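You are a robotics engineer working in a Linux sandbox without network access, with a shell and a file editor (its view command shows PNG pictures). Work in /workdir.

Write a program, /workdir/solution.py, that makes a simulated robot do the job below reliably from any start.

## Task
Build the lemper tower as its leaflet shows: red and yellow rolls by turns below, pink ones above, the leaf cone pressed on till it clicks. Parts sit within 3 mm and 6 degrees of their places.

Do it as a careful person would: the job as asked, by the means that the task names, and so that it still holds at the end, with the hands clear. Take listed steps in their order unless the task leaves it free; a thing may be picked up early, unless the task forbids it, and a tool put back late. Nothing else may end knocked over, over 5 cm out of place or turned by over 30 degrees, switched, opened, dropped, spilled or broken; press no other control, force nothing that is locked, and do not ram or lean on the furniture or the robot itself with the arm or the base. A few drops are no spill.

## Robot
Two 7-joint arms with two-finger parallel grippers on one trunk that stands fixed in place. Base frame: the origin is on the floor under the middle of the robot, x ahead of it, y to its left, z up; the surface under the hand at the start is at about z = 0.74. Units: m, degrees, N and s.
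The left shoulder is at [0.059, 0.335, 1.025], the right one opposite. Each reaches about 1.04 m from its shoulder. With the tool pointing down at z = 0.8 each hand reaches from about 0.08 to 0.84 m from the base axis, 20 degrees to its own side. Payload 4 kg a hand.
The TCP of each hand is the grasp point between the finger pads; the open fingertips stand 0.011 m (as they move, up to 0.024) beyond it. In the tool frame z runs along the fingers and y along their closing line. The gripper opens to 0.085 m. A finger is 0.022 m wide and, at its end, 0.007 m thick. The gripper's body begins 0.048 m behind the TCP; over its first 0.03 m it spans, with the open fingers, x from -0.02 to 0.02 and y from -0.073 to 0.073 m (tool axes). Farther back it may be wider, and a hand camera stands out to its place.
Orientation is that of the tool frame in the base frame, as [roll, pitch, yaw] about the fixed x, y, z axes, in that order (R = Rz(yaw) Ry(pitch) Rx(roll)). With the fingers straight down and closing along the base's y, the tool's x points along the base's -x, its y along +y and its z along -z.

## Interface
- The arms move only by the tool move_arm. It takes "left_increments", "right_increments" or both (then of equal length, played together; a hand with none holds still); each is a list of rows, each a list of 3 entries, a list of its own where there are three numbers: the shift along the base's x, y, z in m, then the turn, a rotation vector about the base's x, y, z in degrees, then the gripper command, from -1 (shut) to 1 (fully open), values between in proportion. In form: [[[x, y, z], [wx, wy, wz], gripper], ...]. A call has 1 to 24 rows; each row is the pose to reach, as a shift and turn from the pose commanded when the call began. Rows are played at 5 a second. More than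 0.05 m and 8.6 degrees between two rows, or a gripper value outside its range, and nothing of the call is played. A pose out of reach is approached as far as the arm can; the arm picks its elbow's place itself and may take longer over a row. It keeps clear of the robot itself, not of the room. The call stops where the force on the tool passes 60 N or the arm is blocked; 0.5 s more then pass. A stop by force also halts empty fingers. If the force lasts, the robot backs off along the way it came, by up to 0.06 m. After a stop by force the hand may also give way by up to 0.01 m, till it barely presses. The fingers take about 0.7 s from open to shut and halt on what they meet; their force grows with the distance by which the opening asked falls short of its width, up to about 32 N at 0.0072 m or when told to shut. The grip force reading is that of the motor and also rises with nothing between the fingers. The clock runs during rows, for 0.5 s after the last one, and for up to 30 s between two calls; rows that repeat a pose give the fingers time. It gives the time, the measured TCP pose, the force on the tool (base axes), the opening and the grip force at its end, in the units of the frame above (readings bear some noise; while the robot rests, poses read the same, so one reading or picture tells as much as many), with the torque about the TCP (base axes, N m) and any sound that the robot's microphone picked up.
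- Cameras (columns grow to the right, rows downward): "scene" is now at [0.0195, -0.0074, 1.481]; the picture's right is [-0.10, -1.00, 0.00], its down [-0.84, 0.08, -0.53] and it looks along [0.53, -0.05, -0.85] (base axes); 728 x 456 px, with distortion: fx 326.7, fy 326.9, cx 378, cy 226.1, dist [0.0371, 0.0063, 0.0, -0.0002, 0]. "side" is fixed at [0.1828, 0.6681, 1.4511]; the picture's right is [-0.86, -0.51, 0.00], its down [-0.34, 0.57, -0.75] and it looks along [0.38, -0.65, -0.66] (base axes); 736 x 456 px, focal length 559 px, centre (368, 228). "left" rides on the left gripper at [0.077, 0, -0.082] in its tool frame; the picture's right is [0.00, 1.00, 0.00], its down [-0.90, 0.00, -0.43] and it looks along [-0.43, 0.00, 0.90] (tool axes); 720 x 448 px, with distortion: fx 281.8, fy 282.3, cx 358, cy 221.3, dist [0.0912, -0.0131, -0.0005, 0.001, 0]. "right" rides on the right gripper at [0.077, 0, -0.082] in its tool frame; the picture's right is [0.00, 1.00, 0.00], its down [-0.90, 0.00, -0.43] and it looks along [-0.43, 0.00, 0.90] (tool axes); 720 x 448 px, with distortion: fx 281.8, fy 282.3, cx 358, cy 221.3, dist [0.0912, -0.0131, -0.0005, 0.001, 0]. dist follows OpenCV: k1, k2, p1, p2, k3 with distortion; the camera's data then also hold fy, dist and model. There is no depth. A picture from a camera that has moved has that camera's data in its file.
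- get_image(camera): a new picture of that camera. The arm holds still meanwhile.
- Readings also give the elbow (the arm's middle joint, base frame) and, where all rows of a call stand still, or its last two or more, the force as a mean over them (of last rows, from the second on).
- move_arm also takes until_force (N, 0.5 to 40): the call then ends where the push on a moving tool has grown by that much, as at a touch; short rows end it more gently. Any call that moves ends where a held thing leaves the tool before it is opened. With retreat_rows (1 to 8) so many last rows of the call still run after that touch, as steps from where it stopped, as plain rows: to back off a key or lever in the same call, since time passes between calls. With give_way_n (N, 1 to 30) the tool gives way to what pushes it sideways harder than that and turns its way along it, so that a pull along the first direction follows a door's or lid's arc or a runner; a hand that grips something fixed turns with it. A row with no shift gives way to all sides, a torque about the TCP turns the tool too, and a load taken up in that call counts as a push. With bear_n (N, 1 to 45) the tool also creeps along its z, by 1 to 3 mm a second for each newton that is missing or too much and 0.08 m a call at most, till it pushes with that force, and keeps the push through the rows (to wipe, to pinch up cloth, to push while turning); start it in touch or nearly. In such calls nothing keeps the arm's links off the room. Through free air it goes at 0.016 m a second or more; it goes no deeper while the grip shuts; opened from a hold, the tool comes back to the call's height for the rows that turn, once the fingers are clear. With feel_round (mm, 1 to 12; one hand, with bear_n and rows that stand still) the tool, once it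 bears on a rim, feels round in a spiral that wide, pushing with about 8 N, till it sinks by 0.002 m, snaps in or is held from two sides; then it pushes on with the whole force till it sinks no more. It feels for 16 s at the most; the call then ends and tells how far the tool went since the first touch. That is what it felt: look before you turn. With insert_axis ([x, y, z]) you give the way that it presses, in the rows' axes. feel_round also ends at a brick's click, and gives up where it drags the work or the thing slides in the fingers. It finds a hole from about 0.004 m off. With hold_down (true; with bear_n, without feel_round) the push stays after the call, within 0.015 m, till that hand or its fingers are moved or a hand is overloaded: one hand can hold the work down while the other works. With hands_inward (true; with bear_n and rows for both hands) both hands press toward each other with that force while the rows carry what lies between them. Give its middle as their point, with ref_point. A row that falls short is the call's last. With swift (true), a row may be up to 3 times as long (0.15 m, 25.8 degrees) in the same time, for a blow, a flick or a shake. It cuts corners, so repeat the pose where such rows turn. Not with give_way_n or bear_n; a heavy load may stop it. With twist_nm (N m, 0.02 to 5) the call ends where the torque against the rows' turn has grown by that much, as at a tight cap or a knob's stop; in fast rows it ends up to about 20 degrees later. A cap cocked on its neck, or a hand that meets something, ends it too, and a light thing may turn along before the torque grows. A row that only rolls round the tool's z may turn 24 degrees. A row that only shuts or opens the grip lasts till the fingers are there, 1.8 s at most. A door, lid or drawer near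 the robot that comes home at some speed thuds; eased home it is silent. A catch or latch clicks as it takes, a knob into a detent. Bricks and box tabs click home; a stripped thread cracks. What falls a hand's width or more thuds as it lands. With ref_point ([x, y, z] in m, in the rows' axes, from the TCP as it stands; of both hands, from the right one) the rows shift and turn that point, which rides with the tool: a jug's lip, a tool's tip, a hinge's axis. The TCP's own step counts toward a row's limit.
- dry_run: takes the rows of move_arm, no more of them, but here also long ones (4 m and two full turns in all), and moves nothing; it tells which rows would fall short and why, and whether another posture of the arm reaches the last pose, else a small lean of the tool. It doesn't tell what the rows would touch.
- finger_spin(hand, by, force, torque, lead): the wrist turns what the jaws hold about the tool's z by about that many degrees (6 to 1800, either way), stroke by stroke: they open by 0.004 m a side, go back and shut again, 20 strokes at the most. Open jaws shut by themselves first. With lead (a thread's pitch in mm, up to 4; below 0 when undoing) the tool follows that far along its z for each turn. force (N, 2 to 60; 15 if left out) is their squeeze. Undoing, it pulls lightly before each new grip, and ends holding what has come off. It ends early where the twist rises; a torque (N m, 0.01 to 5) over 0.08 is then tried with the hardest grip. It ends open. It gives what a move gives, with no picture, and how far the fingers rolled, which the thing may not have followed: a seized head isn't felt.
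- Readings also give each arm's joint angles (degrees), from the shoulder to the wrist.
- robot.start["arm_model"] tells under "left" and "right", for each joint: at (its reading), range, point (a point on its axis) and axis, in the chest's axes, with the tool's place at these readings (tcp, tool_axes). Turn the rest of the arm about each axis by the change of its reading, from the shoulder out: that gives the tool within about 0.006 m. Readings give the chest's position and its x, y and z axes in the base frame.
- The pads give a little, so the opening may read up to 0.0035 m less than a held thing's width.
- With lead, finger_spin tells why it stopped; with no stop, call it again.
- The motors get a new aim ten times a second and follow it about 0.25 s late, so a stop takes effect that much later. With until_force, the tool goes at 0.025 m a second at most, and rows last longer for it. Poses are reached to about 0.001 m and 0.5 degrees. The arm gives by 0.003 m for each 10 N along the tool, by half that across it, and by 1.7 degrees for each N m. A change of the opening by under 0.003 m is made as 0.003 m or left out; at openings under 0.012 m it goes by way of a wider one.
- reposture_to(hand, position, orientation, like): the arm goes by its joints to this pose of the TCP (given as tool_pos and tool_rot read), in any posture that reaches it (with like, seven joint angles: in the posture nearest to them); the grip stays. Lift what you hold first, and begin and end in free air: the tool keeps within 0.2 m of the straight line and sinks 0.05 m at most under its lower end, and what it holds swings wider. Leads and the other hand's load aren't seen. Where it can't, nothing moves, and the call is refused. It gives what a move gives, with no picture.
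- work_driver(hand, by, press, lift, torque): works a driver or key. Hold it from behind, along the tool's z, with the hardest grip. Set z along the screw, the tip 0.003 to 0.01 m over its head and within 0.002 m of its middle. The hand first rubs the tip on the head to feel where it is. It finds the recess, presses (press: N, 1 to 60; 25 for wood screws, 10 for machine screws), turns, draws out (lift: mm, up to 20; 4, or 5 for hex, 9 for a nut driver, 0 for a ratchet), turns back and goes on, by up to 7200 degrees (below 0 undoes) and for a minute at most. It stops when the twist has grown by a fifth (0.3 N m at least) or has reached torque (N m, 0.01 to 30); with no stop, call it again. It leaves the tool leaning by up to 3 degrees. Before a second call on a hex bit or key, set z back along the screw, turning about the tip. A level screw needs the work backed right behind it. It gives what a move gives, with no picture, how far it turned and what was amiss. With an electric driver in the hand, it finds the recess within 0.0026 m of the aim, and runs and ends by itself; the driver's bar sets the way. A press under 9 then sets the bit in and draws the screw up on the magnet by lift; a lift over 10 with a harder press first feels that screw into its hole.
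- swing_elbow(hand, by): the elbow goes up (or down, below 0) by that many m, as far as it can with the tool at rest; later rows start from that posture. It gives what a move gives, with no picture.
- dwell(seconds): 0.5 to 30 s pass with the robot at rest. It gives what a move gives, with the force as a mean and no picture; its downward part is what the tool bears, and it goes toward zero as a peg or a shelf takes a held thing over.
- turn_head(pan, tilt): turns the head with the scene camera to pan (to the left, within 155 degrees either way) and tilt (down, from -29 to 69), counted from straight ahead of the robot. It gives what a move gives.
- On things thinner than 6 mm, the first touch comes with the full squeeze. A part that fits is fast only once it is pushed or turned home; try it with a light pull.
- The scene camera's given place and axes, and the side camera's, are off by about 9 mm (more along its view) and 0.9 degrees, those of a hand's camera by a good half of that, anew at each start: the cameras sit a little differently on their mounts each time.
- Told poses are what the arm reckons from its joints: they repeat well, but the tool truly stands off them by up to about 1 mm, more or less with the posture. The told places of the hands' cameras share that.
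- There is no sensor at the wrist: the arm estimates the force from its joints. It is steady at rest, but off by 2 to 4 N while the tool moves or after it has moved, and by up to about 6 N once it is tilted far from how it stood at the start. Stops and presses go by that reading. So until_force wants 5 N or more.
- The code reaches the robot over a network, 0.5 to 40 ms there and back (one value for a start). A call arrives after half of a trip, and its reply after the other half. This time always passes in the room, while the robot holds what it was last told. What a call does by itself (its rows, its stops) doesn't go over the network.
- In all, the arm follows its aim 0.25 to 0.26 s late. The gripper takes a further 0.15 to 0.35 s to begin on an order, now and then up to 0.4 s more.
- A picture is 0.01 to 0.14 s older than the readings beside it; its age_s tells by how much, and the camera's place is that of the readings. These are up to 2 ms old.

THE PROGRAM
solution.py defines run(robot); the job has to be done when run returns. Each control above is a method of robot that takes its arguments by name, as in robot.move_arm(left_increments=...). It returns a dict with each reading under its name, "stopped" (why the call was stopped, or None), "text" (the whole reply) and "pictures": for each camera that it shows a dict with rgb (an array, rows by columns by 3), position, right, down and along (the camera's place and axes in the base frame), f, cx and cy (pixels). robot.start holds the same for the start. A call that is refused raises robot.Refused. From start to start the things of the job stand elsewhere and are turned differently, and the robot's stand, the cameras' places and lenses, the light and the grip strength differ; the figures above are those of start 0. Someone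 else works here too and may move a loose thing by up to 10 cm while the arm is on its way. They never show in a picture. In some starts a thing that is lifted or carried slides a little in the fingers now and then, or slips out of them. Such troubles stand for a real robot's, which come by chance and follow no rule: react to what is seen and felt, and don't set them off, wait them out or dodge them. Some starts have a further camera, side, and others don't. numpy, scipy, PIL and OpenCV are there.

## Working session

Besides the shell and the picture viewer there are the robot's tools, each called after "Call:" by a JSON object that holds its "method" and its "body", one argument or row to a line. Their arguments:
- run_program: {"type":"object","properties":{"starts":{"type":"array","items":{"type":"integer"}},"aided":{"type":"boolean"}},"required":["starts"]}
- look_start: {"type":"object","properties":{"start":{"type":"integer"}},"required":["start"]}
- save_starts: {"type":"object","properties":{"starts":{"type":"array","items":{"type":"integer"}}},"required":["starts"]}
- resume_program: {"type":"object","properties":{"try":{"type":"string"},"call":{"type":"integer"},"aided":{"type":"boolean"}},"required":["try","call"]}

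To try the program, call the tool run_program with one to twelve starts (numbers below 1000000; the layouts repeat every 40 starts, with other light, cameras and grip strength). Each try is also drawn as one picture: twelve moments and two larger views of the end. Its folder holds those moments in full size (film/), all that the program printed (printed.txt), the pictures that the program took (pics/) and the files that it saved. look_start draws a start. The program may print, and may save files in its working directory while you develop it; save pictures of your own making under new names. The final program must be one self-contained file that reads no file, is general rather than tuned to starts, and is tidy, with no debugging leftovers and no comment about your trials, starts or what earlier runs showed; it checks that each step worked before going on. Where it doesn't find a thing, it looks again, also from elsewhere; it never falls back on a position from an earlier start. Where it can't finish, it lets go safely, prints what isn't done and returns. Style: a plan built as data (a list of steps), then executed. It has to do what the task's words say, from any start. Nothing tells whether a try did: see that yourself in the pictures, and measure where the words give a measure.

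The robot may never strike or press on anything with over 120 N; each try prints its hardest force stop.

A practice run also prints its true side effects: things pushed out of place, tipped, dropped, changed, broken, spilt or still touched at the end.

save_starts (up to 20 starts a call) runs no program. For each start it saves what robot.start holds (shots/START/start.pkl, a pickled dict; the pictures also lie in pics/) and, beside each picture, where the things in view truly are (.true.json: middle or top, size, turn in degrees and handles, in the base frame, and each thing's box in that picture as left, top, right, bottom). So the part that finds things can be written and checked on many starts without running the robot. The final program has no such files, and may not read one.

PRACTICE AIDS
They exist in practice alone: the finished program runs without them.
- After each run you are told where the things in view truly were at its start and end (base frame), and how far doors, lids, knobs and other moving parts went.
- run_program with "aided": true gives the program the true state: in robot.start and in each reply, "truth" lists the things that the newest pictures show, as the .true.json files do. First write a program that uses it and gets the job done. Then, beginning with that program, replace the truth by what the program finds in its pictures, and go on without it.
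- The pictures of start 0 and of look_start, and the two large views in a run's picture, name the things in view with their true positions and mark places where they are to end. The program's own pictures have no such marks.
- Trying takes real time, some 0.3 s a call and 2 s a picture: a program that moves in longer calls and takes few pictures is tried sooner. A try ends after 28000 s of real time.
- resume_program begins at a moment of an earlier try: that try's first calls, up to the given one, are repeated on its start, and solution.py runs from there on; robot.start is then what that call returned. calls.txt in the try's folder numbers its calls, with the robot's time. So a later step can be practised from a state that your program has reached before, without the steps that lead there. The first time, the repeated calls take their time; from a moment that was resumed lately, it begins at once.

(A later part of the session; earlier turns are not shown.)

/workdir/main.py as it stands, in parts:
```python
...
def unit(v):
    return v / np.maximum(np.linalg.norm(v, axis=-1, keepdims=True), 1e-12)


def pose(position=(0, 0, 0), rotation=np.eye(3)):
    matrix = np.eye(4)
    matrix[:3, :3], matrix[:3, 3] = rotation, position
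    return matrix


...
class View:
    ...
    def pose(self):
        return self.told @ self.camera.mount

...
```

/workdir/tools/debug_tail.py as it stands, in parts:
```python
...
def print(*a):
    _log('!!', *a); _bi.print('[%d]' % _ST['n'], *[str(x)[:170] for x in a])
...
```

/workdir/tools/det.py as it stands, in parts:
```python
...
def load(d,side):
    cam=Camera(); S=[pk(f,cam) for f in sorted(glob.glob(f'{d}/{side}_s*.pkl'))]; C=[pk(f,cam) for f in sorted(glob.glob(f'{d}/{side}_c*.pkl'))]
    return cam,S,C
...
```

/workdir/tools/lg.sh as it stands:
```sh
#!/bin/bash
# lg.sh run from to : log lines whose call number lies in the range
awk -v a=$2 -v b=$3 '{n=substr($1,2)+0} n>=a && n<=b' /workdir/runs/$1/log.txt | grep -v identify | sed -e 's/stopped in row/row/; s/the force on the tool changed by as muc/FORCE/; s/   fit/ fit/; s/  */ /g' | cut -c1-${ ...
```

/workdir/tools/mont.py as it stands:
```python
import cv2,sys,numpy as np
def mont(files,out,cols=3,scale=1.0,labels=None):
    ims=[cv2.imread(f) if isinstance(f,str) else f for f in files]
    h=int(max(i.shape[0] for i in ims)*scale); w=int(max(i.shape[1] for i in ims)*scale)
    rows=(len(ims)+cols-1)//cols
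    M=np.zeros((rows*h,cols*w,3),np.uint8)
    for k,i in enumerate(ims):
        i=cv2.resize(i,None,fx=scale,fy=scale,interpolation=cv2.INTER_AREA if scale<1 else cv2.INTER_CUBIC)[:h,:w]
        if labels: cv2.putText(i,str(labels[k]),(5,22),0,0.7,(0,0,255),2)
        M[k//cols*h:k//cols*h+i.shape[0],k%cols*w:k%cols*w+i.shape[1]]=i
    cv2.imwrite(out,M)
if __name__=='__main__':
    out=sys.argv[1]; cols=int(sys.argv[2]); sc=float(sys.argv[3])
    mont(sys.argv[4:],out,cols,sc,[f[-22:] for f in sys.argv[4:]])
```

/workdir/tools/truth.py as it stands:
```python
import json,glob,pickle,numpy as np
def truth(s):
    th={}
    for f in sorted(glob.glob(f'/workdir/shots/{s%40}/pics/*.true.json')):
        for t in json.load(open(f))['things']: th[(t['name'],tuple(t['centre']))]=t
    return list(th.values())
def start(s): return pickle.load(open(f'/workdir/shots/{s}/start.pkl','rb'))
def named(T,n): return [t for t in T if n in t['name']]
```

View /workdir/view/a.png

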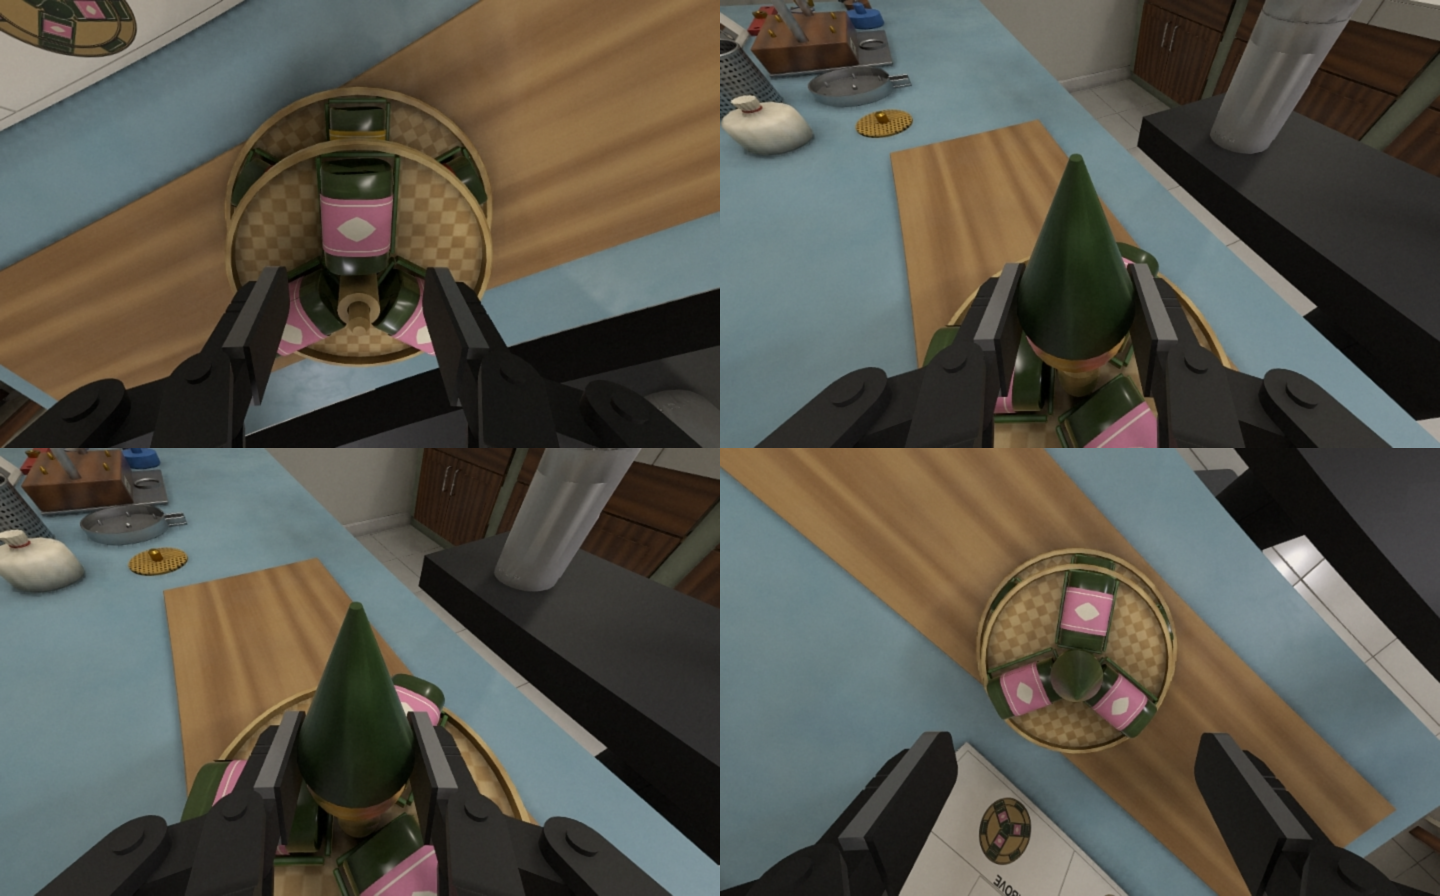

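```bash
cd /workdir && cat > tools/t_retreat.py <<'E'


def run(robot):
    import pickle
    s = robot.start
    def show(rep, tag):
        T = rep.get('truth'); T = T['things'] if isinstance(T, dict) else T
        print(tag, rep['left_tool_pos'], rep['left_tool_rot'], rep['left_force'], [(t['centre'], t['yaw']) for t in T or [] if 'pink' in t['name']])
    tool = pose(s['left_tool_pos'], Rotation.from_euler('xyz', s['left_tool_rot'], True).as_matrix())
    for cam in ('scene', 'side'):
        try: robot.get_image(camera=cam)
        except robot.Refused: pass
    robot.get_image(camera='left')
    g = 2 * .0544 / .085 - 1
    for k in range(6):
        show(robot.move_arm(left_increments=[[(-0.005 * tool[:3, 2]).tolist(), [0, 0, 0], g]]), k)
E
cat main.py tools/t_retreat.py > solution.py; python3 - <<'E'
import pickle
r=pickle.load(open('/workdir/runs/014_start3/rec.pkl','rb'))[1]
for i in (424,425,426,427):
    n,kw,rep=r[i-1]; print(i,kw.get('left_increments'),rep['left_tool_pos'],rep['left_tool_rot'],rep['left_force'],rep['left_joint angles']) if i<427 else 0
E
```

```text
424 [[[0.0, 0.0, 0.0], [0.0, 0.0, 0.0], -1.0], [[0.0, 0.0, 0.0], [0.0, 0.0, 0.0], -1.0], [[0.0, 0.0, 0.0], [0.0, 0.0, 0.0], -1.0], [[0.0, 0.0, 0.0], [0.0, 0.0, 0.0], -1.0], [[0.0, 0.0, 0.0], [0.0, 0.0, 0.0], -1.0], [[0.0, 0.0, 0.0], [0.0, 0.0, 0.0], -1.0]] [0.4829, -0.0929, 0.8843] [-179.0, -70.0, -117.4] [0.1, 6.0, 21.6] [-11.7, 80.7, -65.2, 76.3, -6.5, 52.9, 102.5]
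425 [[[0.0, 0.0, 0.0], [0.0, 0.0, 0.0], 0.2799999999999998], [[0.0, 0.0, 0.0], [0.0, 0.0, 0.0], 0.2799999999999998], [[0.0, 0.0, 0.0], [0.0, 0.0, 0.0], 0.2799999999999998]] [0.4828, -0.0929, 0.8843] [-179.1, -69.8, -117.3] [1.4, 4.8, 2.1] [-11.7, 80.5, -65.1, 76.4, -6.4, 52.8, 102.4]
426 [[[0.002917243595276786, 0.005892911784137006, 0.0024006833423414475], [0.0, 0.0, 0.0], 0.2799999999999998], [[0.008334981700790778, 0.016836890811820035, 0.00685909526383266], [0.0, 0.0, 0.0], 0.2799999999999998], [[0.01666996340158161, 0.03367378162364008, 0.01371819052766543], [0.0, 0.0, 0.0], 0.2799999999999998], [[0.022504450592135128, 0.04545960519191411, 0.018519557212348325], [0.0, 0.0, 0.0], 0.2799999999999998], [[0.02500494510237239, 0.05051067243546012, 0.02057728579149809], [0.0, 0.0, 0.0], 0.2799999999999998], [[0.02500494510237239, 0.05051067243546012, 0.02057728579149809], [0.0, 0.0, 0.0], 0.2799999999999998]] [0.5078, -0.0421, 0.893] [179.2, -69.5, -115.2] [0.9, 1.4, 0.9] [-16.1, 79.6, -64.7, 73.7, -5.9, 59.6, 102.3]
```

Call:
{"method": "resume_program", "body": {
  "try": "014_start3",
  "call": 425,
  "aided": true
}}

```text
start 3: the program ran to its end; ended at 864 s after 9 calls; force stops 0; side effects: none; picture: runs/018_start3/film.png
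truly, at the start (base frame, m): tower base middle [0.477, -0.104, 0.816], turned -176.0 degrees; bamboo spacer middle [0.458, -0.5, 0.778], turned -165.0 degrees; upper tier middle [0.468, -0.34, 0.773], turned -89.0 degrees; red party roll middle [0.332, 0.066, 0.764], turned -87.0 degrees; yellow party roll middle [0.343, 0.172, 0.766], turned -173.0 degrees; red party roll middle [0.409, 0.276, 0.766], turned -79.0 degrees; yellow party roll middle [0.489, 0.323, 0.766], turned 36.0 degrees; red party roll middle [0.572, 0.266, 0.766], turned 83.0 degrees; yellow party roll middle [0.464, 0.085, 0.766], turned -87.0 degrees; pink party roll middle [0.275, 0.29, 0.757], turned -161.0 degrees; pink party roll middle [0.443, 0.165, 0.766], turned 120.0 degrees; pink party roll middle [0.576, 0.1, 0.766], turned 158.0 degrees; leaf cone middle [0.561, -0.518, 0.762], turned -39.0 degrees; tower parts board middle [0.466, -0.1, 0.744], turned -89.0 degrees; tower leaflet middle [0.768, 0.08, 0.873], turned -93.0 degrees
truly, at the end (base frame, m): tower base middle [0.477, -0.104, 0.816], turned -176.0 degrees; upper tier middle [0.477, -0.103, 0.843], turned -115.0 degrees; red party roll middle [0.482, -0.178, 0.778], turned 3.0 degrees; yellow party roll middle [0.416, -0.145, 0.778], turned 123.0 degrees; red party roll middle [0.41, -0.071, 0.778], turned 64.0 degrees; yellow party roll middle [0.472, -0.03, 0.778], turned -176.0 degrees; red party roll middle [0.538, -0.062, 0.778], turned 123.0 degrees; pink party roll middle [0.523, -0.122, 0.843], turned -116.0 degrees; pink party roll middle [0.436, -0.133, 0.843], turned -55.0 degrees; pink party roll middle [0.473, -0.054, 0.843], turned 5.0 degrees; leaf cone middle [0.477, -0.104, 0.905], turned 49.0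 degrees; tower parts board middle [0.466, -0.1, 0.744], turned -89.0 degrees; tower leaflet middle [0.768, 0.08, 0.873], turned -93.0 degrees; sieve disc middle [0.595, -0.635, 0.75], turned -90.0 degrees
0 [0.4851, -0.0884, 0.8761] [-179.4, -69.7, -116.7] [2.2, 1.9, 5.1] [([0.523, -0.123, 0.841], -117.0), ([0.437, -0.132, 0.844], -56.0), ([0.474, -0.054, 0.843], 4.0)]
1 [0.4871, -0.084, 0.8764] [-179.9, -69.5, -116.2] [0.9, 0.8, 3.2] [([0.524, -0.121, 0.842], -116.0), ([0.437, -0.132, 0.844], -55.0), ([0.473, -0.054, 0.843], 5.0)]
2 [0.4896, -0.0795, 0.8771] [179.7, -69.4, -115.8] [0.3, 1.3, 1.5] [([0.524, -0.121, 0.842], -116.0), ([0.437, -0.133, 0.844], -55.0), ([0.473, -0.054, 0.843], 5.0)]
3 [0.4908, -0.0754, 0.8797] [179.6, -69.4, -115.8] [1.9, 2.3, 1.0] [([0.523, -0.122, 0.843], -116.0), ([0.436, -0.133, 0.843], -55.0), ([0.473, -0.054, 0.843], 5.0)]
4 [0.4938, -0.0708, 0.881] [179.7, -69.4, -115.8] [1.0, 3.3, 1.2] [([0.523, -0.122, 0.843], -116.0), ([0.436, -0.133, 0.843], -55.0), ([0.473, -0.054, 0.843], 5.0)]
5 [0.4954, -0.0669, 0.8827] [179.7, -69.3, -115.9] [1.3, 3.1, 1.4] [([0.523, -0.122, 0.843], -116.0), ([0.436, -0.133, 0.843], -55.0), ([0.473, -0.054, 0.843], 5.0)]
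```

```bash
cd /workdir && python3 - <<'E'
import pickle,glob,numpy as np
for d in sorted(glob.glob('runs/01[1-4]*')):
    try: r=pickle.load(open(d+'/rec.pkl','rb'))[1]
    except Exception as e: continue
    fs=[]
    for i,(n,kw,rep) in enumerate(r):
        if n!='move_arm': continue
        side='left' if 'left_increments' in kw else 'right'
        if 'bear_n' in kw: fs.append((kw['bear_n'],kw.get('feel_round'))); last=rep; continue
        if fs:
            sh=np.array(kw[side+'_increments'][-1][0])
            if np.abs(sh).max()>1e-4:
                print(d[5:],i+1,fs,'F',last[side+'_force'],'offset',((np.array(rep[side+'_tool_pos'])-last[side+'_tool_pos']-sh)*1000).round(1),(rep['stopped'] or '')[:40]); fs=[]
E
```

```text
011_start0 138 [(10, None)] F [-0.6, -3.2, 10.0] offset [ 0.1 -0.8 -6.4] 
011_start1 144 [(10, None)] F [1.4, -4.3, 9.3] offset [ 0.3  0.1 -5.5] 
011_start11 104 [(10, None), (14, None)] F [-2.9, -1.9, 13.2] offset [ 0.   0.4 -7.6] 
011_start4 122 [(10, None)] F [0.0, 1.2, 9.5] offset [-0.2 -0.6 -9.3] 
012_start22 467 [(10, None), (14, None), (18, None)] F [-2.9, 0.1, 18.4] offset [ -1.8  -0.7 -10.5] 
013_start0 389 [(10, None)] F [0.6, -0.5, 10.2] offset [-0.5 -0.3 -4.4] 
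013_start2 291 [(10, None), (14, None)] F [-2.5, -3.3, 14.7] offset [ 1.  -0.1 -5.9] 
013_start22 225 [(8, 5)] F [-0.4, 0.2, 0.4] offset [0.2 0.  1.1] 
013_start22 433 [(10, None), (14, None), (18, None)] F [-2.3, 0.8, 17.7] offset [ -2.1   0.2 -10.1] 
014_start29 279 [(10, None), (14, None), (18, None)] F [-2.6, 1.0, 16.0] offset [-0.   0.7 -6. ] 
014_start3 426 [(10, None), (14, None), (18, None), (22, None)] F [0.1, 6.0, 21.6] offset [ -0.1   0.3 -11.9] 
```

```bash
cd /workdir && tools/lg.sh 014_start22 183 242 200 | grep -v "TRUE pink\|TRUE red" | cut -c1-170
```

```text
[184 p58] move {'until_force': 5} [0.7106, 0.3119, 0.7811] F [0.7, -0.4, 0.7] op 0.0524 0.0 
[185 p58] set_grip op 0.0337 squeeze 2.9
[186 p58] TRUE yellow party roll [0.711, 0.311, 0.796] yaw 9.0 tilt 0
[187 p59] fit#68 yellow roll 1 v1 d[-1. 1. -2.9] r[ 0.4 0.1 -0.6] share 0.72 
[187 p59] fit#69 yellow roll 1 v1 d[-0.1 0.1 -0.2] r[0. 0.1 0. ] share 0.70 
[187 p59] in_hand SLID yellow roll d[-1.1 0.8 2.9] r[-0. -0.4 0.6] share 0.70
[188 p59] TRUE yellow party roll [0.593, 0.202, 0.833] yaw 5.0 tilt 1
[189 p59] TRUE yellow party roll [0.456, 0.073, 0.833] yaw 1.0 tilt 0
[190 p60] fit#70 yellow roll 1 v1 d[ 0.3 -0.8 -3.5] r[-0.1 0. 0.3] share 0.69 
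[190 p60] fit#71 yellow roll 1 v1 d[ 0. 0. -0.] r[-0. 0. 0.] share 0.69 
[190 p60] in_hand SLID yellow roll d[ 0.8 -0.3 3.5] r[-0. 0.1 -0.3] share 0.69
[191 p60] TRUE yellow party roll [0.456, 0.072, 0.786] yaw 1.0 tilt 0
[192 p61] fit#72 yellow roll 1 v1 d[-0.1 0.2 -0.1] r[ 0.1 0. -0. ] share 0.74 
[193 p61] TRUE yellow party roll [0.456, 0.073, 0.791] yaw 0.0 tilt 0
[194 p61] TRUE yellow party roll [0.455, 0.073, 0.758] yaw 0.0 tilt 0
[194 p61] move {'until_force': 5} [0.4555, 0.0749, 0.7771] F [1.5, 0.2, -0.3] op 0.0337 3.0 
[195 p61] set_grip op 0.0524 squeeze 0.0
[197 p62] fit#73 yellow roll 1 v1 d[ 0.1 0.3 -0.1] r[-0.4 -0.3 -0.1] share 0.87 
[197 p62] recognise yellow roll (0.4550 0.0756 0.7552 t0.5 h-0.3) merit 0.84 band 1.00
[197 p62] choose == yellow roll left cost 2.6 w38 (0.455 0.076 0.772 lean 0 cam -90)->(0.592 -0.157 0.793 lean 0 cam -121) 
[199 p63] fit#74 yellow roll 1 v1 d[-0.1 -0.3 -1.8] r[-0.3 -0.1 0. ] share 0.84 
[199 p63] recognise yellow roll (0.4549 0.0753 0.7553 t0.7 h-0.3) merit 0.81 band 1.00
[201 p63] move {'until_force': 5} [0.455, 0.0756, 0.7727] F [0.0, -0.4, -0.3] op 0.0524 0.0 
[202 p63] set_grip op 0.0337 squeeze 3.1
[204 p64] fit#75 yellow roll 1 v1 d[-0.3 -0. -3.6] r[ 0.3 0.1 -0.4] share 0.70 
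[204 p64] fit#76 yellow roll 1 v1 d[-0. 0.1 -0.1] r[-0. 0.1 -0.1] share 0.70 
[204 p64] in_hand SLID yellow roll d[-0. 0.3 3.6] r[-0.1 -0.3 0.4] share 0.70
[205 p64] TRUE yellow party roll [0.592, -0.159, 0.84] yaw -30.0 tilt 1
[206 p65] fit#77 yellow roll 1 v1 d[-0.3 0.3 0.2] r[ 0. 0. -0.2] share 0.59 
[206 p65] fit#78 base 6 v1 d[ 1.1 -0.5 -1.4] r[ 0.1 -0. -0.8] share 0.72 
[207 p65] TRUE yellow party roll [0.591, -0.16, 0.811] yaw -30.0 tilt 1
[208 p66] fit#79 yellow roll 1 v1 d[-0.2 0.4 0.2] r[ 0.1 -0. -0.1] share 0.63 
[208 p66] fit#80 base 6 v1 d[-0.3 -0. -1.6] r[ 0.1 -0. -0.1] share 0.71 
[210 p66] TRUE yellow party roll [0.592, -0.16, 0.781] yaw -31.0 tilt 1
[210 p66] move {'until_force': 5} [0.593, -0.158, 0.7961] F [0.1, 0.1, 0.0] op 0.0337 2.8 
[211 p66] TRUE yellow party roll [0.592, -0.16, 0.778] yaw -31.0 tilt 0
[211 p66] set_grip op 0.0524 squeeze 0.0
[213 p67] fit#81 base 6 v1 d[-0.3 0.1 -1.6] r[ 0.1 -0. 0. ] share 0.71 
[213 p67] fit#82 yellow roll 1 v1 d[-1. -0.6 -1.2] r[-0.9 0.2 -0.1] share 0.84 
[213 p67] recognise yellow roll (0.5913 -0.1579 0.7765 t0.7 h-31.6) merit 0.81 band 1.00
[213 p67] check OK yellow roll d[-0.5 -0.6 0. ] misfit 0.28
[213 p67] choose == spacer right cost 4.6 w25 (0.508 -0.496 0.803 lean 29 cam 122)->(0.630 -0.101 0.815 lean 30 cam 89) 
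[214 p67] !! Trouble: the left arm was stopped: it fell short of the pose.
[215 p67] choose == spacer right cost 4.6 w25 (0.508 -0.496 0.803 lean 29 cam 122)->(0.630 -0.101 0.815 lean 30 cam 89) 
[218 p67] TRUE drip pan [0.769, -0.785, 0.75] yaw -90.0 tilt 0
[218 p67] TRUE pulp bag [0.885, -0.635, 0.772] yaw -90.0 tilt 0
[219 p68] fit#83 spacer 1 v1 d[-0.1 -1. 0.4] r[ 0.5 0.7 -0.2] share 0.94 
[219 p68] recognise spacer (0.5043 -0.4918 0.7780 t0.2 h1.5) merit 0.88 
[221 p68] move {'until_force': 5} [0.5081, -0.4973, 0.8041] F [0.0, -1.6, 0.7] op 0.0392 0.0 
[223 p68] set_grip op 0.0249 squeeze 28.7
[224 p68] TRUE bamboo spacer [0.504, -0.492, 0.808] yaw 156.0 tilt 0
[225 p69] fit#84 spacer 1 v1 d[ 0.2 0.3 -0.7] r[-0.8 -0.3 -0.1] share 0.87 
[226 p69] TRUE bamboo spacer [0.63, -0.095, 0.942] yaw 123.0 tilt 1
[227 p70] fit#85 spacer 1 v1 d[0.1 0.1 0.3] r[-0.6 0.1 -0. ] share 0.78 
[227 p70] fit#86 base 7 v1 d[ 0.2 -0.2 0.1] r[-0. 0. 0.6] share 0.72 
[228 p70] TRUE bamboo spacer [0.63, -0.095, 0.923] yaw 123.0 tilt 1
[229 p71] fit#87 spacer 1 v1 d[-0.3 -0.3 -0. ] r[-0.3 -0.2 0.1] share 0.85 
[229 p71] fit#88 base 7 v1 d[-0.3 0.1 -0.2] r[-0. 0. 0.1] share 0.73 
[231 p71] TRUE bamboo spacer [0.631, -0.095, 0.79] yaw 124.0 tilt 1
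[231 p71] move {'until_force': 8} [0.6302, -0.1022, 0.8161] F [-1.6, 0.5, 7.5] op 0.0249 28.4 
[232 p71] set_grip op 0.0387 squeeze 0.1
[234 p72] fit#89 base 7 v1 d[ 0.1 -0.2 -1.1] r[0.1 0. 0. ] share 0.74 
[234 p72] fit#90 spacer 1 v1 d[ 0.9 -0.4 -0. ] r[1.2 0.8 0. ] share 0.64 
[234 p72] recognise spacer (0.6314 -0.0952 0.7902 t1.3 h-90.6) merit 0.74 
[234 p72] check OK spacer d[ 1.3 -0.2 0. ] misfit 0.46
[234 p72] choose == upper tier right cost 1.1 w25 (0.626 -0.333 0.793 lean 0 cam -61)->(0.630 -0.095 0.862 lean 0 cam 179) 
[239 p74] fit#91 base 7 v2 d[-0.3 -0.1 -0.2] r[ 0.1 -0. 0. ] share 0.74 
[239 p74] fit#92 red roll 1 v2 d[-0.1 -0.4 0.2] r[-0.1 0.5 -0.1] share 0.76 
[239 p74] fit#93 red roll 1 v2 d[ 0.2 -0.2 0.3] r[-0.5 -0.3 0. ] share 0.78 
[239 p74] fit#94 red roll 1 v2 d[-0.1 -0.2 -0.2] r[-0.4 0.2 0.7] share 0.76 
[239 p74] fit#95 yellow roll 1 v2 d[ 0.1 0.2 -0.1] r[0.3 0.1 0.5] share 0.72 
[239 p74] fit#96 yellow roll 1 v2 d[ 0.1 -0.1 0. ] r[-0.4 -0.4 0.3] share 0.63 
[239 p74] fit#97 yellow roll 1 v2 d[-0.1 -0.1 -0.2] r[-0.2 0.1 0.2] share 0.80 
[239 p74] inspect done
[239 p74] choose == upper tier right cost 1.1 w25 (0.626 -0.333 0.793 lean 0 cam -61)->(0.630 -0.095 0.863 lean 0 cam 179) 
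[241 p75] fit#98 upper tier 1 v1 d[ 1.1 -1.1 -0.5] r[ 0.2 0.4 -0.1] share 0.91 
[241 p75] recognise upper tier (0.6269 -0.3345 0.7486 t0.2 h-0.7) merit 0.89 
```

```bash
cd /workdir && grep "TRUE yellow" runs/014_start22/log.txt | cut -c1-100 | tail -22; tools/lg.sh 014_start22 145 177 200 | grep -v "TRUE" | cut -c1-150; python3 - <<'E'
import pickle
r=pickle.load(open('/workdir/runs/014_start22/rec.pkl','rb'))[1]
prev=None
for i,(n,kw,rep) in enumerate(r):
    T=rep.get('truth'); T=T['things'] if isinstance(T,dict) else T
    for t in T or []:
        if 'yellow' in t['name'] and .7795<t['centre'][2]<.784: 
            if prev!=t['centre']: print(i+1,n,t['centre'],t['yaw'],t['tilt']); prev=t['centre']
E
```

```text
[150 p48] TRUE yellow party roll [0.455, 0.04, 0.787] yaw 60.0 tilt 0
[152 p49] TRUE yellow party roll [0.598, -0.038, 0.916] yaw -26.0 tilt 0
[153 p49] TRUE yellow party roll [0.705, -0.098, 0.839] yaw -91.0 tilt 0
[155 p50] TRUE yellow party roll [0.705, -0.097, 0.81] yaw -91.0 tilt 0
[158 p51] TRUE yellow party roll [0.705, -0.097, 0.78] yaw -91.0 tilt 0
[159 p51] TRUE yellow party roll [0.705, -0.097, 0.778] yaw -91.0 tilt 0
[167 p53] TRUE yellow party roll [0.521, 0.243, 0.796] yaw 107.0 tilt 0
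[169 p54] TRUE yellow party roll [0.595, -0.033, 0.839] yaw 29.0 tilt 3
[171 p55] TRUE yellow party roll [0.595, -0.033, 0.813] yaw 29.0 tilt 3
[173 p56] TRUE yellow party roll [0.595, -0.033, 0.814] yaw 29.0 tilt 6
[174 p56] TRUE yellow party roll [0.594, -0.033, 0.784] yaw 29.0 tilt 6
[175 p56] TRUE yellow party roll [0.594, -0.033, 0.782] yaw 29.0 tilt 7
[186 p58] TRUE yellow party roll [0.711, 0.311, 0.796] yaw 9.0 tilt 0
[188 p59] TRUE yellow party roll [0.593, 0.202, 0.833] yaw 5.0 tilt 1
[189 p59] TRUE yellow party roll [0.456, 0.073, 0.833] yaw 1.0 tilt 0
[191 p60] TRUE yellow party roll [0.456, 0.072, 0.786] yaw 1.0 tilt 0
[193 p61] TRUE yellow party roll [0.456, 0.073, 0.791] yaw 0.0 tilt 0
[194 p61] TRUE yellow party roll [0.455, 0.073, 0.758] yaw 0.0 tilt 0
[205 p64] TRUE yellow party roll [0.592, -0.159, 0.84] yaw -30.0 tilt 1
[207 p65] TRUE yellow party roll [0.591, -0.16, 0.811] yaw -30.0 tilt 1
[210 p66] TRUE yellow party roll [0.592, -0.16, 0.781] yaw -31.0 tilt 1
[211 p66] TRUE yellow party roll [0.592, -0.16, 0.778] yaw -31.0 tilt 0
[146 p48] fit#50 yellow roll 1 v1 d[ 0.6 -0.1 -1.2] r[-0.2 0.1 -0.1] share 0.85 
[146 p48] recognise yellow roll (0.4549 0.0403 0.7559 t0.3 h-119.6) merit 0.82 band 1.00
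[148 p48] move {'until_force': 5} [0.4552, 0.0403, 0.7721] F [-0.9, 0.3, 1.5] op 0.0524 0.1 
[149 p48] set_grip op 0.0337 squeeze 3.1
[151 p49] fit#51 yellow roll 1 v1 d[ 0.3 -0.2 -2.8] r[-0.2 -0.3 0.1] share 0.59 
[154 p50] fit#52 yellow roll 1 v1 d[0.1 0.5 0.8] r[0. 0.3 0.2] share 0.62 
[154 p50] fit#53 base 4 v1 d[ 0. 0.6 -0.5] r[-0. 0. 0.1] share 0.75 
[156 p51] fit#54 yellow roll 1 v1 d[ 0.4 -0.2 -0.1] r[ 0. -0.3 -0.2] share 0.55 
[156 p51] fit#55 base 4 v1 d[ 0.4 -0. -0.6] r[ 0. 0. -0.1] share 0.75 
[158 p51] move {'until_force': 5} [0.7041, -0.0968, 0.796] F [-1.0, 0.8, 0.6] op 0.0337 2.9 
[159 p51] set_grip op 0.0524 squeeze 0.1
[161 p52] fit#56 base 4 v1 d[-0.2 -0.2 -0.4] r[0. 0.1 0.1] share 0.80 
[161 p52] fit#57 yellow roll 1 v1 d[ 0.5 -0.3 -0.6] r[ 0.6 -0.8 -0.1] share 0.79 
[161 p52] recognise yellow roll (0.7048 -0.0968 0.7781 t0.8 h89.0) merit 0.69 band 0.91
[161 p52] check OK yellow roll d[ 0.6 -0.5 0. ] misfit 0.29
[161 p52] choose == yellow roll right cost 3.1 w38 (0.515 0.242 0.785 lean 15 cam 16)->(0.592 -0.027 0.798 lean 15 cam -61) 
[163 p53] fit#58 yellow roll 1 v1 d[ 0. -0.3 -0.7] r[ 0.3 -0. 0.7] share 0.80 
[163 p53] recognise yellow roll (0.5202 0.2431 0.7652 t0.9 h106.4) merit 0.75 band 0.96
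[165 p53] move {'until_force': 5} [0.5149, 0.242, 0.7852] F [-0.1, 0.6, 1.9] op 0.0484 0.0 
[166 p53] set_grip op 0.0337 squeeze 3.2
[168 p54] fit#59 yellow roll 1 v1 d[-1.8 -0.3 -5.1] r[-1.2 3.6 0.2] share 0.60 
[168 p54] fit#60 yellow roll 1 v1 d[-0.1 0. -0.3] r[-0. 0.1 0.1] share 0.61 
[168 p54] in_hand SLID yellow roll d[-3.1 -0.3 4.4] r[ 0. -3.8 -0.3] share 0.61
[170 p55] fit#61 yellow roll 1 v1 d[-0.4 0.4 -0.7] r[0.4 0.2 0.1] share 0.68 
[170 p55] fit#62 base 5 v1 d[-1.3 1.2 -1.3] r[-0.2 0.1 0.2] share 0.76 
[172 p56] fit#63 yellow roll 1 v1 d[ 0.1 0.6 -1.1] r[ 1.5 0.8 -0. ] share 0.68 
[172 p56] fit#64 base 5 v1 d[ 0.2 -0. -1.3] r[-0.1 0. -0. ] share 0.76 
[174 p56] move {'until_force': 5} [0.5905, -0.026, 0.8034] F [-0.4, 2.4, 1.0] op 0.0337 2.9 
[175 p56] set_grip op 0.0484 squeeze 0.1
[177 p57] fit#65 base 5 v1 d[-0.2 0.1 -0.9] r[-0.2 0. 0. ] share 0.78 
[177 p57] fit#66 yellow roll 1 v1 d[ 0.2 -0.9 0.5] r[-1.8 -0.8 -0.1] share 0.79 
[177 p57] recognise yellow roll (0.5934 -0.0310 0.7779 t2.0 h29.3) merit 0.73 band 0.98
[177 p57] check OK yellow roll d[-0.1 -0.9 0. ] misfit 0.37
[177 p57] choose == yellow roll left cost 10.9 w38 (0.710 0.309 0.781 lean 0 cam -81)->(0.455 0.075 0.773 lean 0 cam -90) STAGE tilt 0
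158 move_arm [0.705, -0.097, 0.78] -91.0 0
175 move_arm [0.594, -0.033, 0.782] 29.0 7
210 move_arm [0.592, -0.16, 0.781] -31.0 1
211 move_arm [0.594, -0.033, 0.782] 29.0 7
```

View /workdir/start0/pics/000_side.png

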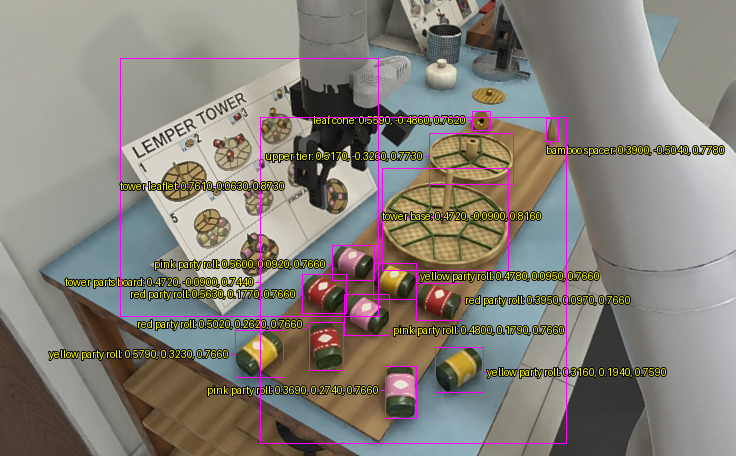

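```bash
cd /workdir && python3 - <<'E'
import pickle,glob,numpy as np,re
for d in ['runs/014_start29','runs/014_start3','runs/014_start22','runs/014_start4']:
    r=pickle.load(open(d+'/rec.pkl','rb'))[1]
    seen={}
    for i,(n,kw,rep) in enumerate(r):
        T=rep.get('truth'); T=T['things'] if isinstance(T,dict) else T
        for t in T or []:
            if t['name']=='tower base': b=np.array(t['centre']); by=t['yaw']; bt=t
        for t in T or []:
            c=np.array(t['centre'])
            if 'roll' in t['name'] and np.hypot(*(c-b)[:2])<.085 and (abs(c[2]-.778)<.0006 or abs(c[2]-.843)<.0006):
                a=np.degrees(np.arctan2(*(c-b)[1::-1]))
                seen[t['name'][:3],round((a-by)/60)%6]=(round(np.hypot(*(c-b)[:2])*1000,1),round(np.radians((a-by+30)%60-30)*np.hypot(*(c-b)[:2])*1000,1))
    print(d,seen)
print(bt)
E
```

```text
runs/014_start29 {('red', 2): (np.float64(74.8), np.float64(38.3)), ('red', 5): (np.float64(75.0), np.float64(-38.6)), ('red', 0): (np.float64(74.8), np.float64(37.4)), ('yel', 1): (np.float64(74.0), np.float64(38.5)), ('yel', 3): (np.float64(75.8), np.float64(39.6)), ('yel', 0): (np.float64(74.3), np.float64(-38.9)), ('red', 3): (np.float64(74.3), np.float64(-38.9)), ('yel', 5): (np.float64(74.8), np.float64(38.3)), ('pin', 3): (np.float64(49.7), np.float64(25.3)), ('pin', 0): (np.float64(49.6), np.float64(-24.8)), ('pin', 1): (np.float64(51.0), np.float64(25.8))}
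runs/014_start3 {('red', 4): (np.float64(74.1), np.float64(-38.1)), ('red', 5): (np.float64(74.7), np.float64(38.8)), ('red', 1): (np.float64(74.2), np.float64(38.7)), ('yel', 3): (np.float64(74.2), np.float64(-38.3)), ('yel', 4): (np.float64(74.2), np.float64(38.7)), ('yel', 0): (np.float64(73.5), np.float64(38.4)), ('pin', 4): (np.float64(50.1), np.float64(25.7)), ('pin', 0): (np.float64(50.5), np.float64(26.2)), ('pin', 3): (np.float64(49.4), np.float64(-21.9)), ('pin', 1): (np.float64(49.6), np.float64(-25.7)), ('pin', 5): (np.float64(50.2), np.float64(-25.8))}
runs/014_start22 {('red', 3): (np.float64(75.3), np.float64(-38.5)), ('red', 5): (np.float64(75.0), np.float64(-39.0)), ('red', 1): (np.float64(75.7), np.float64(-39.3)), ('yel', 2): (np.float64(75.0), np.float64(-39.0)), ('yel', 0): (np.float64(74.4), np.float64(-38.6)), ('pin', 2): (np.float64(49.0), np.float64(-24.8)), ('pin', 4): (np.float64(50.6), np.float64(-26.0))}
runs/014_start4 {('red', 2): (np.float64(73.9), np.float64(38.7)), ('red', 4): (np.float64(76.0), np.float64(38.8))}
{'name': 'tower base', 'centre': [0.623, 0.053, 0.816], 'size': [0.235, 0.235, 0.134], 'yaw': -90.0, 'tilt': 0, 'foot_top_z': [0.749, 0.883]}
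```

```bash
cd /workdir && tools/lg.sh 014_start29 56 64 150 | grep -v "fit#"; tools/lg.sh 014_start29 214 221 150 | grep -v "fit#"; cat > tools/t_push.py <<'E'


def run(robot):
    s = robot.start
    side = min(('left', 'right'), key=lambda k: s[k + '_tool_pos'][2])
    tool = pose(s[side + '_tool_pos'], Rotation.from_euler('xyz', s[side + '_tool_rot'], True).as_matrix())
    robot.get_image(camera=side)
    g = 2 * .0308 / .085 - 1
    def mv(d):
        rep = robot.move_arm(**{side + '_increments': [[list(map(float, d)), [0, 0, 0], g]]})
        T = rep['truth']; T = T['things'] if isinstance(T, dict) else T
        roll = min((t for t in T if 'roll' in t['name']), key=lambda t: np.linalg.norm(np.array(t['centre']) - tool[:3, 3]))
        tray = next(t for t in T if t['name'] == ('tower base' if roll['centre'][2] < .8 else 'upper tier'))
        return np.array(roll['centre']), np.array(tray['centre']), roll['tilt']
    r, b, _ = mv((0, 0, 0))
    r, b, _ = mv((0, 0, max(-0.004, (0.7785 if r[2] < .8 else 0.8435) - r[2])))
    out = unit((r - b) * (1, 1, 0))
    for sign, n in ((-1, 12), (1, 20)):
        rs = []
        for k in range(n):
            r, b, t = mv(sign * 0.0008 * out)
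            rs.append(float(round(np.hypot(*(r - b)[:2]) * 1000, 1)))
        print(sign, rs, 'z', r[2], 'tilt', t, 'mean of last 6: %.2f' % np.mean(rs[-6:]))
E
cat main.py tools/t_push.py > solution.py
```

```text
[57 p23] TRUE red party roll [0.618, 0.03, 0.811] yaw 151.0 tilt 1
[60 p24] TRUE red party roll [0.619, 0.031, 0.78] yaw 151.0 tilt 1
[60 p24] move {'until_force': 5} [0.6184, 0.03, 0.7954] F [-0.3, 0.8, -0.4] op 0.0335 2.9 
[61 p24] TRUE red party roll [0.619, 0.031, 0.778] yaw 151.0 tilt 0
[61 p24] set_grip op 0.0525 squeeze 0.0
[63 p25] recognise red roll (0.6179 0.0299 0.7759 t0.5 h150.3) merit 0.79 band 1.00
[63 p25] check OK red roll d[-0.8 -0.5 0. ] misfit 0.33
[63 p25] choose == red roll left cost 3.4 w38 (0.543 0.390 0.782 lean 2 cam -91)->(0.509 -0.034 0.794 lean 0 cam -180) 
[215 p70] TRUE pink party roll [0.559, 0.007, 0.875] yaw -149.0 tilt 1
[218 p71] TRUE pink party roll [0.558, 0.009, 0.845] yaw -150.0 tilt 1
[218 p71] move {'until_force': 5} [0.5577, 0.0095, 0.8607] F [0.1, -0.4, -0.4] op 0.0335 3.1 
[219 p71] TRUE pink party roll [0.558, 0.009, 0.843] yaw -150.0 tilt 1
[219 p71] set_grip op 0.0525 squeeze 0.1
[221 p72] recognise pink roll (0.5567 0.0090 0.8420 t1.3 h30.3) merit 0.75 band 1.00
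[221 p72] check OK pink roll d[-0.3 -0.1 0. ] misfit 0.28
[221 p72] choose == pink roll left cost 1.7 w38 (0.663 0.148 0.781 lean 0 cam 2)->(0.558 -0.075 0.859 lean 0 cam -119) 
```

Call:
{"method": "resume_program", "body": {
  "try": "014_start29",
  "call": 60,
  "aided": true
}}

```text
start 29: the program ran to its end; ended at 173 s after 35 calls; force stops 0; side effects: lt roll0 broken; lt roll0 is still touched; picture: runs/019_start29/film.png
truly, at the start (base frame, m): tower base middle [0.582, -0.034, 0.816], turned -89.0 degrees; bamboo spacer middle [0.561, -0.447, 0.778], turned 88.0 degrees; upper tier middle [0.585, -0.274, 0.773], turned -89.0 degrees; red party roll middle [0.481, 0.158, 0.766], turned 173.0 degrees; yellow party roll middle [0.497, 0.235, 0.766], turned -93.0 degrees; red party roll middle [0.542, 0.391, 0.766], turned 0.0 degrees; yellow party roll middle [0.66, 0.343, 0.766], turned -27.0 degrees; red party roll middle [0.664, 0.213, 0.766], turned 89.0 degrees; yellow party roll middle [0.581, 0.151, 0.766], turned -87.0 degrees; pink party roll middle [0.475, 0.317, 0.766], turned -9.0 degrees; pink party roll middle [0.58, 0.236, 0.766], turned -93.0 degrees; pink party roll middle [0.664, 0.152, 0.766], turned -87.0 degrees; leaf cone middle [0.71, -0.465, 0.762], turned -5.0 degrees; tower parts board middle [0.582, -0.034, 0.744], turned -89.0 degrees; tower leaflet middle [0.868, 0.096, 0.873], turned -78.0 degrees
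truly, at the end (base frame, m): tower base middle [0.583, -0.034, 0.816], turned -89.0 degrees; bamboo spacer middle [0.561, -0.447, 0.778], turned 88.0 degrees; upper tier middle [0.585, -0.274, 0.773], turned -89.0 degrees; red party roll middle [0.621, 0.033, 0.778], turned 151.0 degrees; yellow party roll middle [0.497, 0.235, 0.766], turned -93.0 degrees; red party roll middle [0.542, 0.391, 0.766], turned 0.0 degrees; yellow party roll middle [0.66, 0.343, 0.766], turned -27.0 degrees; red party roll middle [0.664, 0.213, 0.766], turned 89.0 degrees; yellow party roll middle [0.581, 0.151, 0.766], turned -87.0 degrees; pink party roll middle [0.475, 0.317, 0.766], turned -9.0 degrees; pink party roll middle [0.58, 0.236, 0.766], turned -93.0 degrees; pink party roll middle [0.664, 0.152, 0.766], turned -87.0 degrees; leaf cone middle [0.707, -0.466, 0.762], turned -7.0 degrees; tower parts board middle [0.582, -0.034, 0.744], turned -89.0 degrees; tower leaflet middle [0.868, 0.096, 0.873], turned -78.0 degrees
-1 [73.1, 72.6, 71.7, 71.7, 71.7, 71.7, 71.7, 71.7, 71.7, 71.7, 71.7, 71.7] z 0.778 tilt 0 mean of last 6: 71.70
1 [72.6, 73.9, 74.8, 75.3, 76.2, 76.2, 77.5, 77.5, 76.7, 76.7, 76.7, 76.7, 76.7, 76.7, 76.7, 76.7, 77.5, 77.0, 77.0, 77.0] z 0.778 tilt 0 mean of last 6: 76.98
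```

Call:
{"method": "resume_program", "body": {
  "try": "014_start29",
  "call": 218,
  "aided": true
}}

```text
start 29: the program ran to its end; ended at 454 s after 35 calls; force stops 0; side effects: lt roll7 is still touched; picture: runs/020_start29/film.png
truly, at the start (base frame, m): tower base middle [0.582, -0.034, 0.816], turned -89.0 degrees; bamboo spacer middle [0.561, -0.447, 0.778], turned 88.0 degrees; upper tier middle [0.585, -0.274, 0.773], turned -89.0 degrees; red party roll middle [0.481, 0.158, 0.766], turned 173.0 degrees; yellow party roll middle [0.497, 0.235, 0.766], turned -93.0 degrees; red party roll middle [0.542, 0.391, 0.766], turned 0.0 degrees; yellow party roll middle [0.66, 0.343, 0.766], turned -27.0 degrees; red party roll middle [0.664, 0.213, 0.766], turned 89.0 degrees; yellow party roll middle [0.581, 0.151, 0.766], turned -87.0 degrees; pink party roll middle [0.475, 0.317, 0.766], turned -9.0 degrees; pink party roll middle [0.58, 0.236, 0.766], turned -93.0 degrees; pink party roll middle [0.664, 0.152, 0.766], turned -87.0 degrees; leaf cone middle [0.71, -0.465, 0.762], turned -5.0 degrees; tower parts board middle [0.582, -0.034, 0.744], turned -89.0 degrees; tower leaflet middle [0.868, 0.096, 0.873], turned -78.0 degrees
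truly, at the end (base frame, m): tower base middle [0.582, -0.034, 0.816], turned -89.0 degrees; bamboo spacer middle [0.582, -0.034, 0.79], turned 175.0 degrees; upper tier middle [0.582, -0.033, 0.843], turned -90.0 degrees; red party roll middle [0.619, 0.031, 0.778], turned 151.0 degrees; yellow party roll middle [0.546, -0.1, 0.778], turned 151.0 degrees; red party roll middle [0.507, -0.036, 0.778], turned -90.0 degrees; yellow party roll middle [0.544, 0.031, 0.778], turned 31.0 degrees; pink party roll middle [0.475, 0.317, 0.766], turned -9.0 degrees; pink party roll middle [0.556, 0.012, 0.845], turned -150.0 degrees; pink party roll middle [0.664, 0.152, 0.766], turned -87.0 degrees; leaf cone middle [0.707, -0.466, 0.762], turned -7.0 degrees; tower parts board middle [0.582, -0.034, 0.744], turned -89.0 degrees; tower leaflet middle [0.868, 0.096, 0.873], turned -78.0 degrees
-1 [48.9, 48.4, 48.0, 48.4, 47.5, 47.0, 47.0, 47.0, 47.0, 47.0, 47.0, 47.0] z 0.844 tilt 1 mean of last 6: 47.00
1 [47.0, 47.0, 46.1, 47.0, 48.4, 48.4, 49.7, 50.6, 51.1, 52.0, 52.0, 52.0, 52.0, 52.0, 52.0, 52.8, 52.8, 52.0, 52.0, 52.0] z 0.845 tilt 2 mean of last 6: 52.27
```

```bash
cd /workdir; cat tools/dev.py | head -70; python3 tools/rp.py 014_start22 59 61 63 66 95 96 97
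```

```text
import sys,pickle,numpy as np,cv2
sys.path[:0]=['/workdir','/workdir/tools']
import main as M
from main import *
from mont import mont
from truth import *
np.set_printoptions(precision=4,suppress=True,linewidth=200)
CAM_IN_TOOL=pose([0.077,0,-0.082],np.array([[0,1,0],[-0.9021,0,-0.4315],[-0.4315,0,0.9021]]).T)
PAL=np.array([(90,160,255),(120,70,30),(230,220,130),(0,200,0),(255,0,0),(255,200,0),(255,100,255),(255,255,255),(0,0,0)],float)
def classpic(v): 
    m=v.maps[...,:8]/255.; return np.clip(m@PAL[:8],0,255).astype(np.uint8)[...,::-1].copy()
def bgr(v): return np.clip(v.rgb,0,255).astype(np.uint8)[...,::-1].copy()
def mkview(pic,cam,hand=True,opening=0.085):
    v=View(pic,cam,None,opening)
    v.tool=v.told@inverse(CAM_IN_TOOL)
    return v
def pk(f,cam):
    r=pickle.load(open(f,'rb')); return mkview(list(r['pictures'].values())[0],cam,True,r.get('opening',0.085))
def draw(v,shape,place,sc=4,pad=12,reach=2,others=(),box=None):
    pts,n,t,w=find_edges(v,shape,place,reach,others); uv=v.project(apply(place,pts))
    allp=v.project(apply(place,shape.corners))
    x0,y0=np.maximum(allp.min(0)-pad,0).astype(int); x1,y1=np.minimum(allp.max(0)+pad,v.size).astype(int)
    if x1<=x0 or y1<=y0: return np.zeros((10,10,3),np.uint8)
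    if box: sc=box/max(x1-x0,y1-y0)
    im=cv2.resize(bgr(v)[y0:y1,x0:x1],None,fx=sc,fy=sc,interpolation=cv2.INTER_CUBIC)
    f=lambda p:tuple(((p-[x0,y0]+0.5)*sc*16).astype(int))
    for a,b,c in zip(uv,t,w):
        if c>0.15: cv2.line(im,f(a),f(b),(255,0,0),1,cv2.LINE_AA,4)
        cv2.circle(im,f(a),20,(255,255,0) if c>0.15 else (0,0,255),-1,cv2.LINE_AA,4)
    return im
def fit_dims(mk,cls,names,groups,iters=3,reach=2,verbose=True):
    """groups: list of [place, views, give]; refines class attributes `names` of cls"""
    from scipy.optimize import least_squares
    from scipy.spatial import cKDTree
    def get(n): return getattr(cls,n[0])[n[1]] if isinstance(n,tuple) else getattr(cls,n)
    def put(n,v):
        if isinstance(n,tuple): l=list(getattr(cls,n[0])); l[n[1]]=v; setattr(cls,n[0],tuple(l))
        else: setattr(cls,n,v)
    for it in range(iters):
        sh=mk(); data=[]
        for gi,g in enumerate(groups):
            for v in g[1]:
                p,n,t,w=find_edges(v,sh,g[0],reach,()); k=w>0.15; data.append((gi,v,n[k],t[k],w[k]))
        x0=np.array([get(n) for n in names]); sc=np.where(x0>0.5,x0*0.05,0.0005)
        P0=[g[0].copy() for g in groups]
        def place(x,gi):
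            d=x[len(names)+6*gi:][:6]*np.r_[[5e-4]*3,[0.01]*3]*(np.array(groups[gi][2])>0); m=twist(d); return pose(P0[gi][:3,3]+m[:3,3],m[:3,:3]@P0[gi][:3,:3])
        def res(x):
            for n,v in zip(names,x0+x[:len(names)]*sc): put(n,float(v))
            sh=mk(); out=[x*0.05]
            for gi,v,n,t,w in data:
                P=place(x,gi); e=sh.edges(apply(inverse(P),v.eye)); uv,a,o=(v.project(apply(P,e.points+1e-4*q)) for q in (0,e.along,e.outward))
                nn=unit(a-uv)[:,::-1]*(1,-1); nn*=np.sign(((o-uv)*nn).sum(1))[:,None]
                _,j=cKDTree(np.c_[uv,nn*6]).query(np.c_[t,n*6]); out.append(np.sqrt(w)*((t-uv[j])*nn[j]).sum(1))
            return np.concatenate(out)
        x=np.zeros(len(names)+6*len(groups))
        for k in range(3):
            r=res(x); J=np.stack([np.clip(res(x+0.2*e)-res(x-0.2*e),-1,1)/0.4 for e in np.eye(len(x))],1); W=1/(1+(r/0.6)**2)
            x-=np.linalg.solve(J.T@(J*W[:,None])+1e-3*np.eye(len(x)),J.T@(W*r))
        r=res(x)
        for gi,g in enumerate(groups): g[0]=place(x,gi)
    if verbose: print(cls.__name__,{n:round(get(n),5) for n in names},'med|r|',np.median(abs(r)).round(3))
def rpy(p): return Rotation.from_matrix(p[:3,:3]).as_euler('xyz',degrees=True).round(2)
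```

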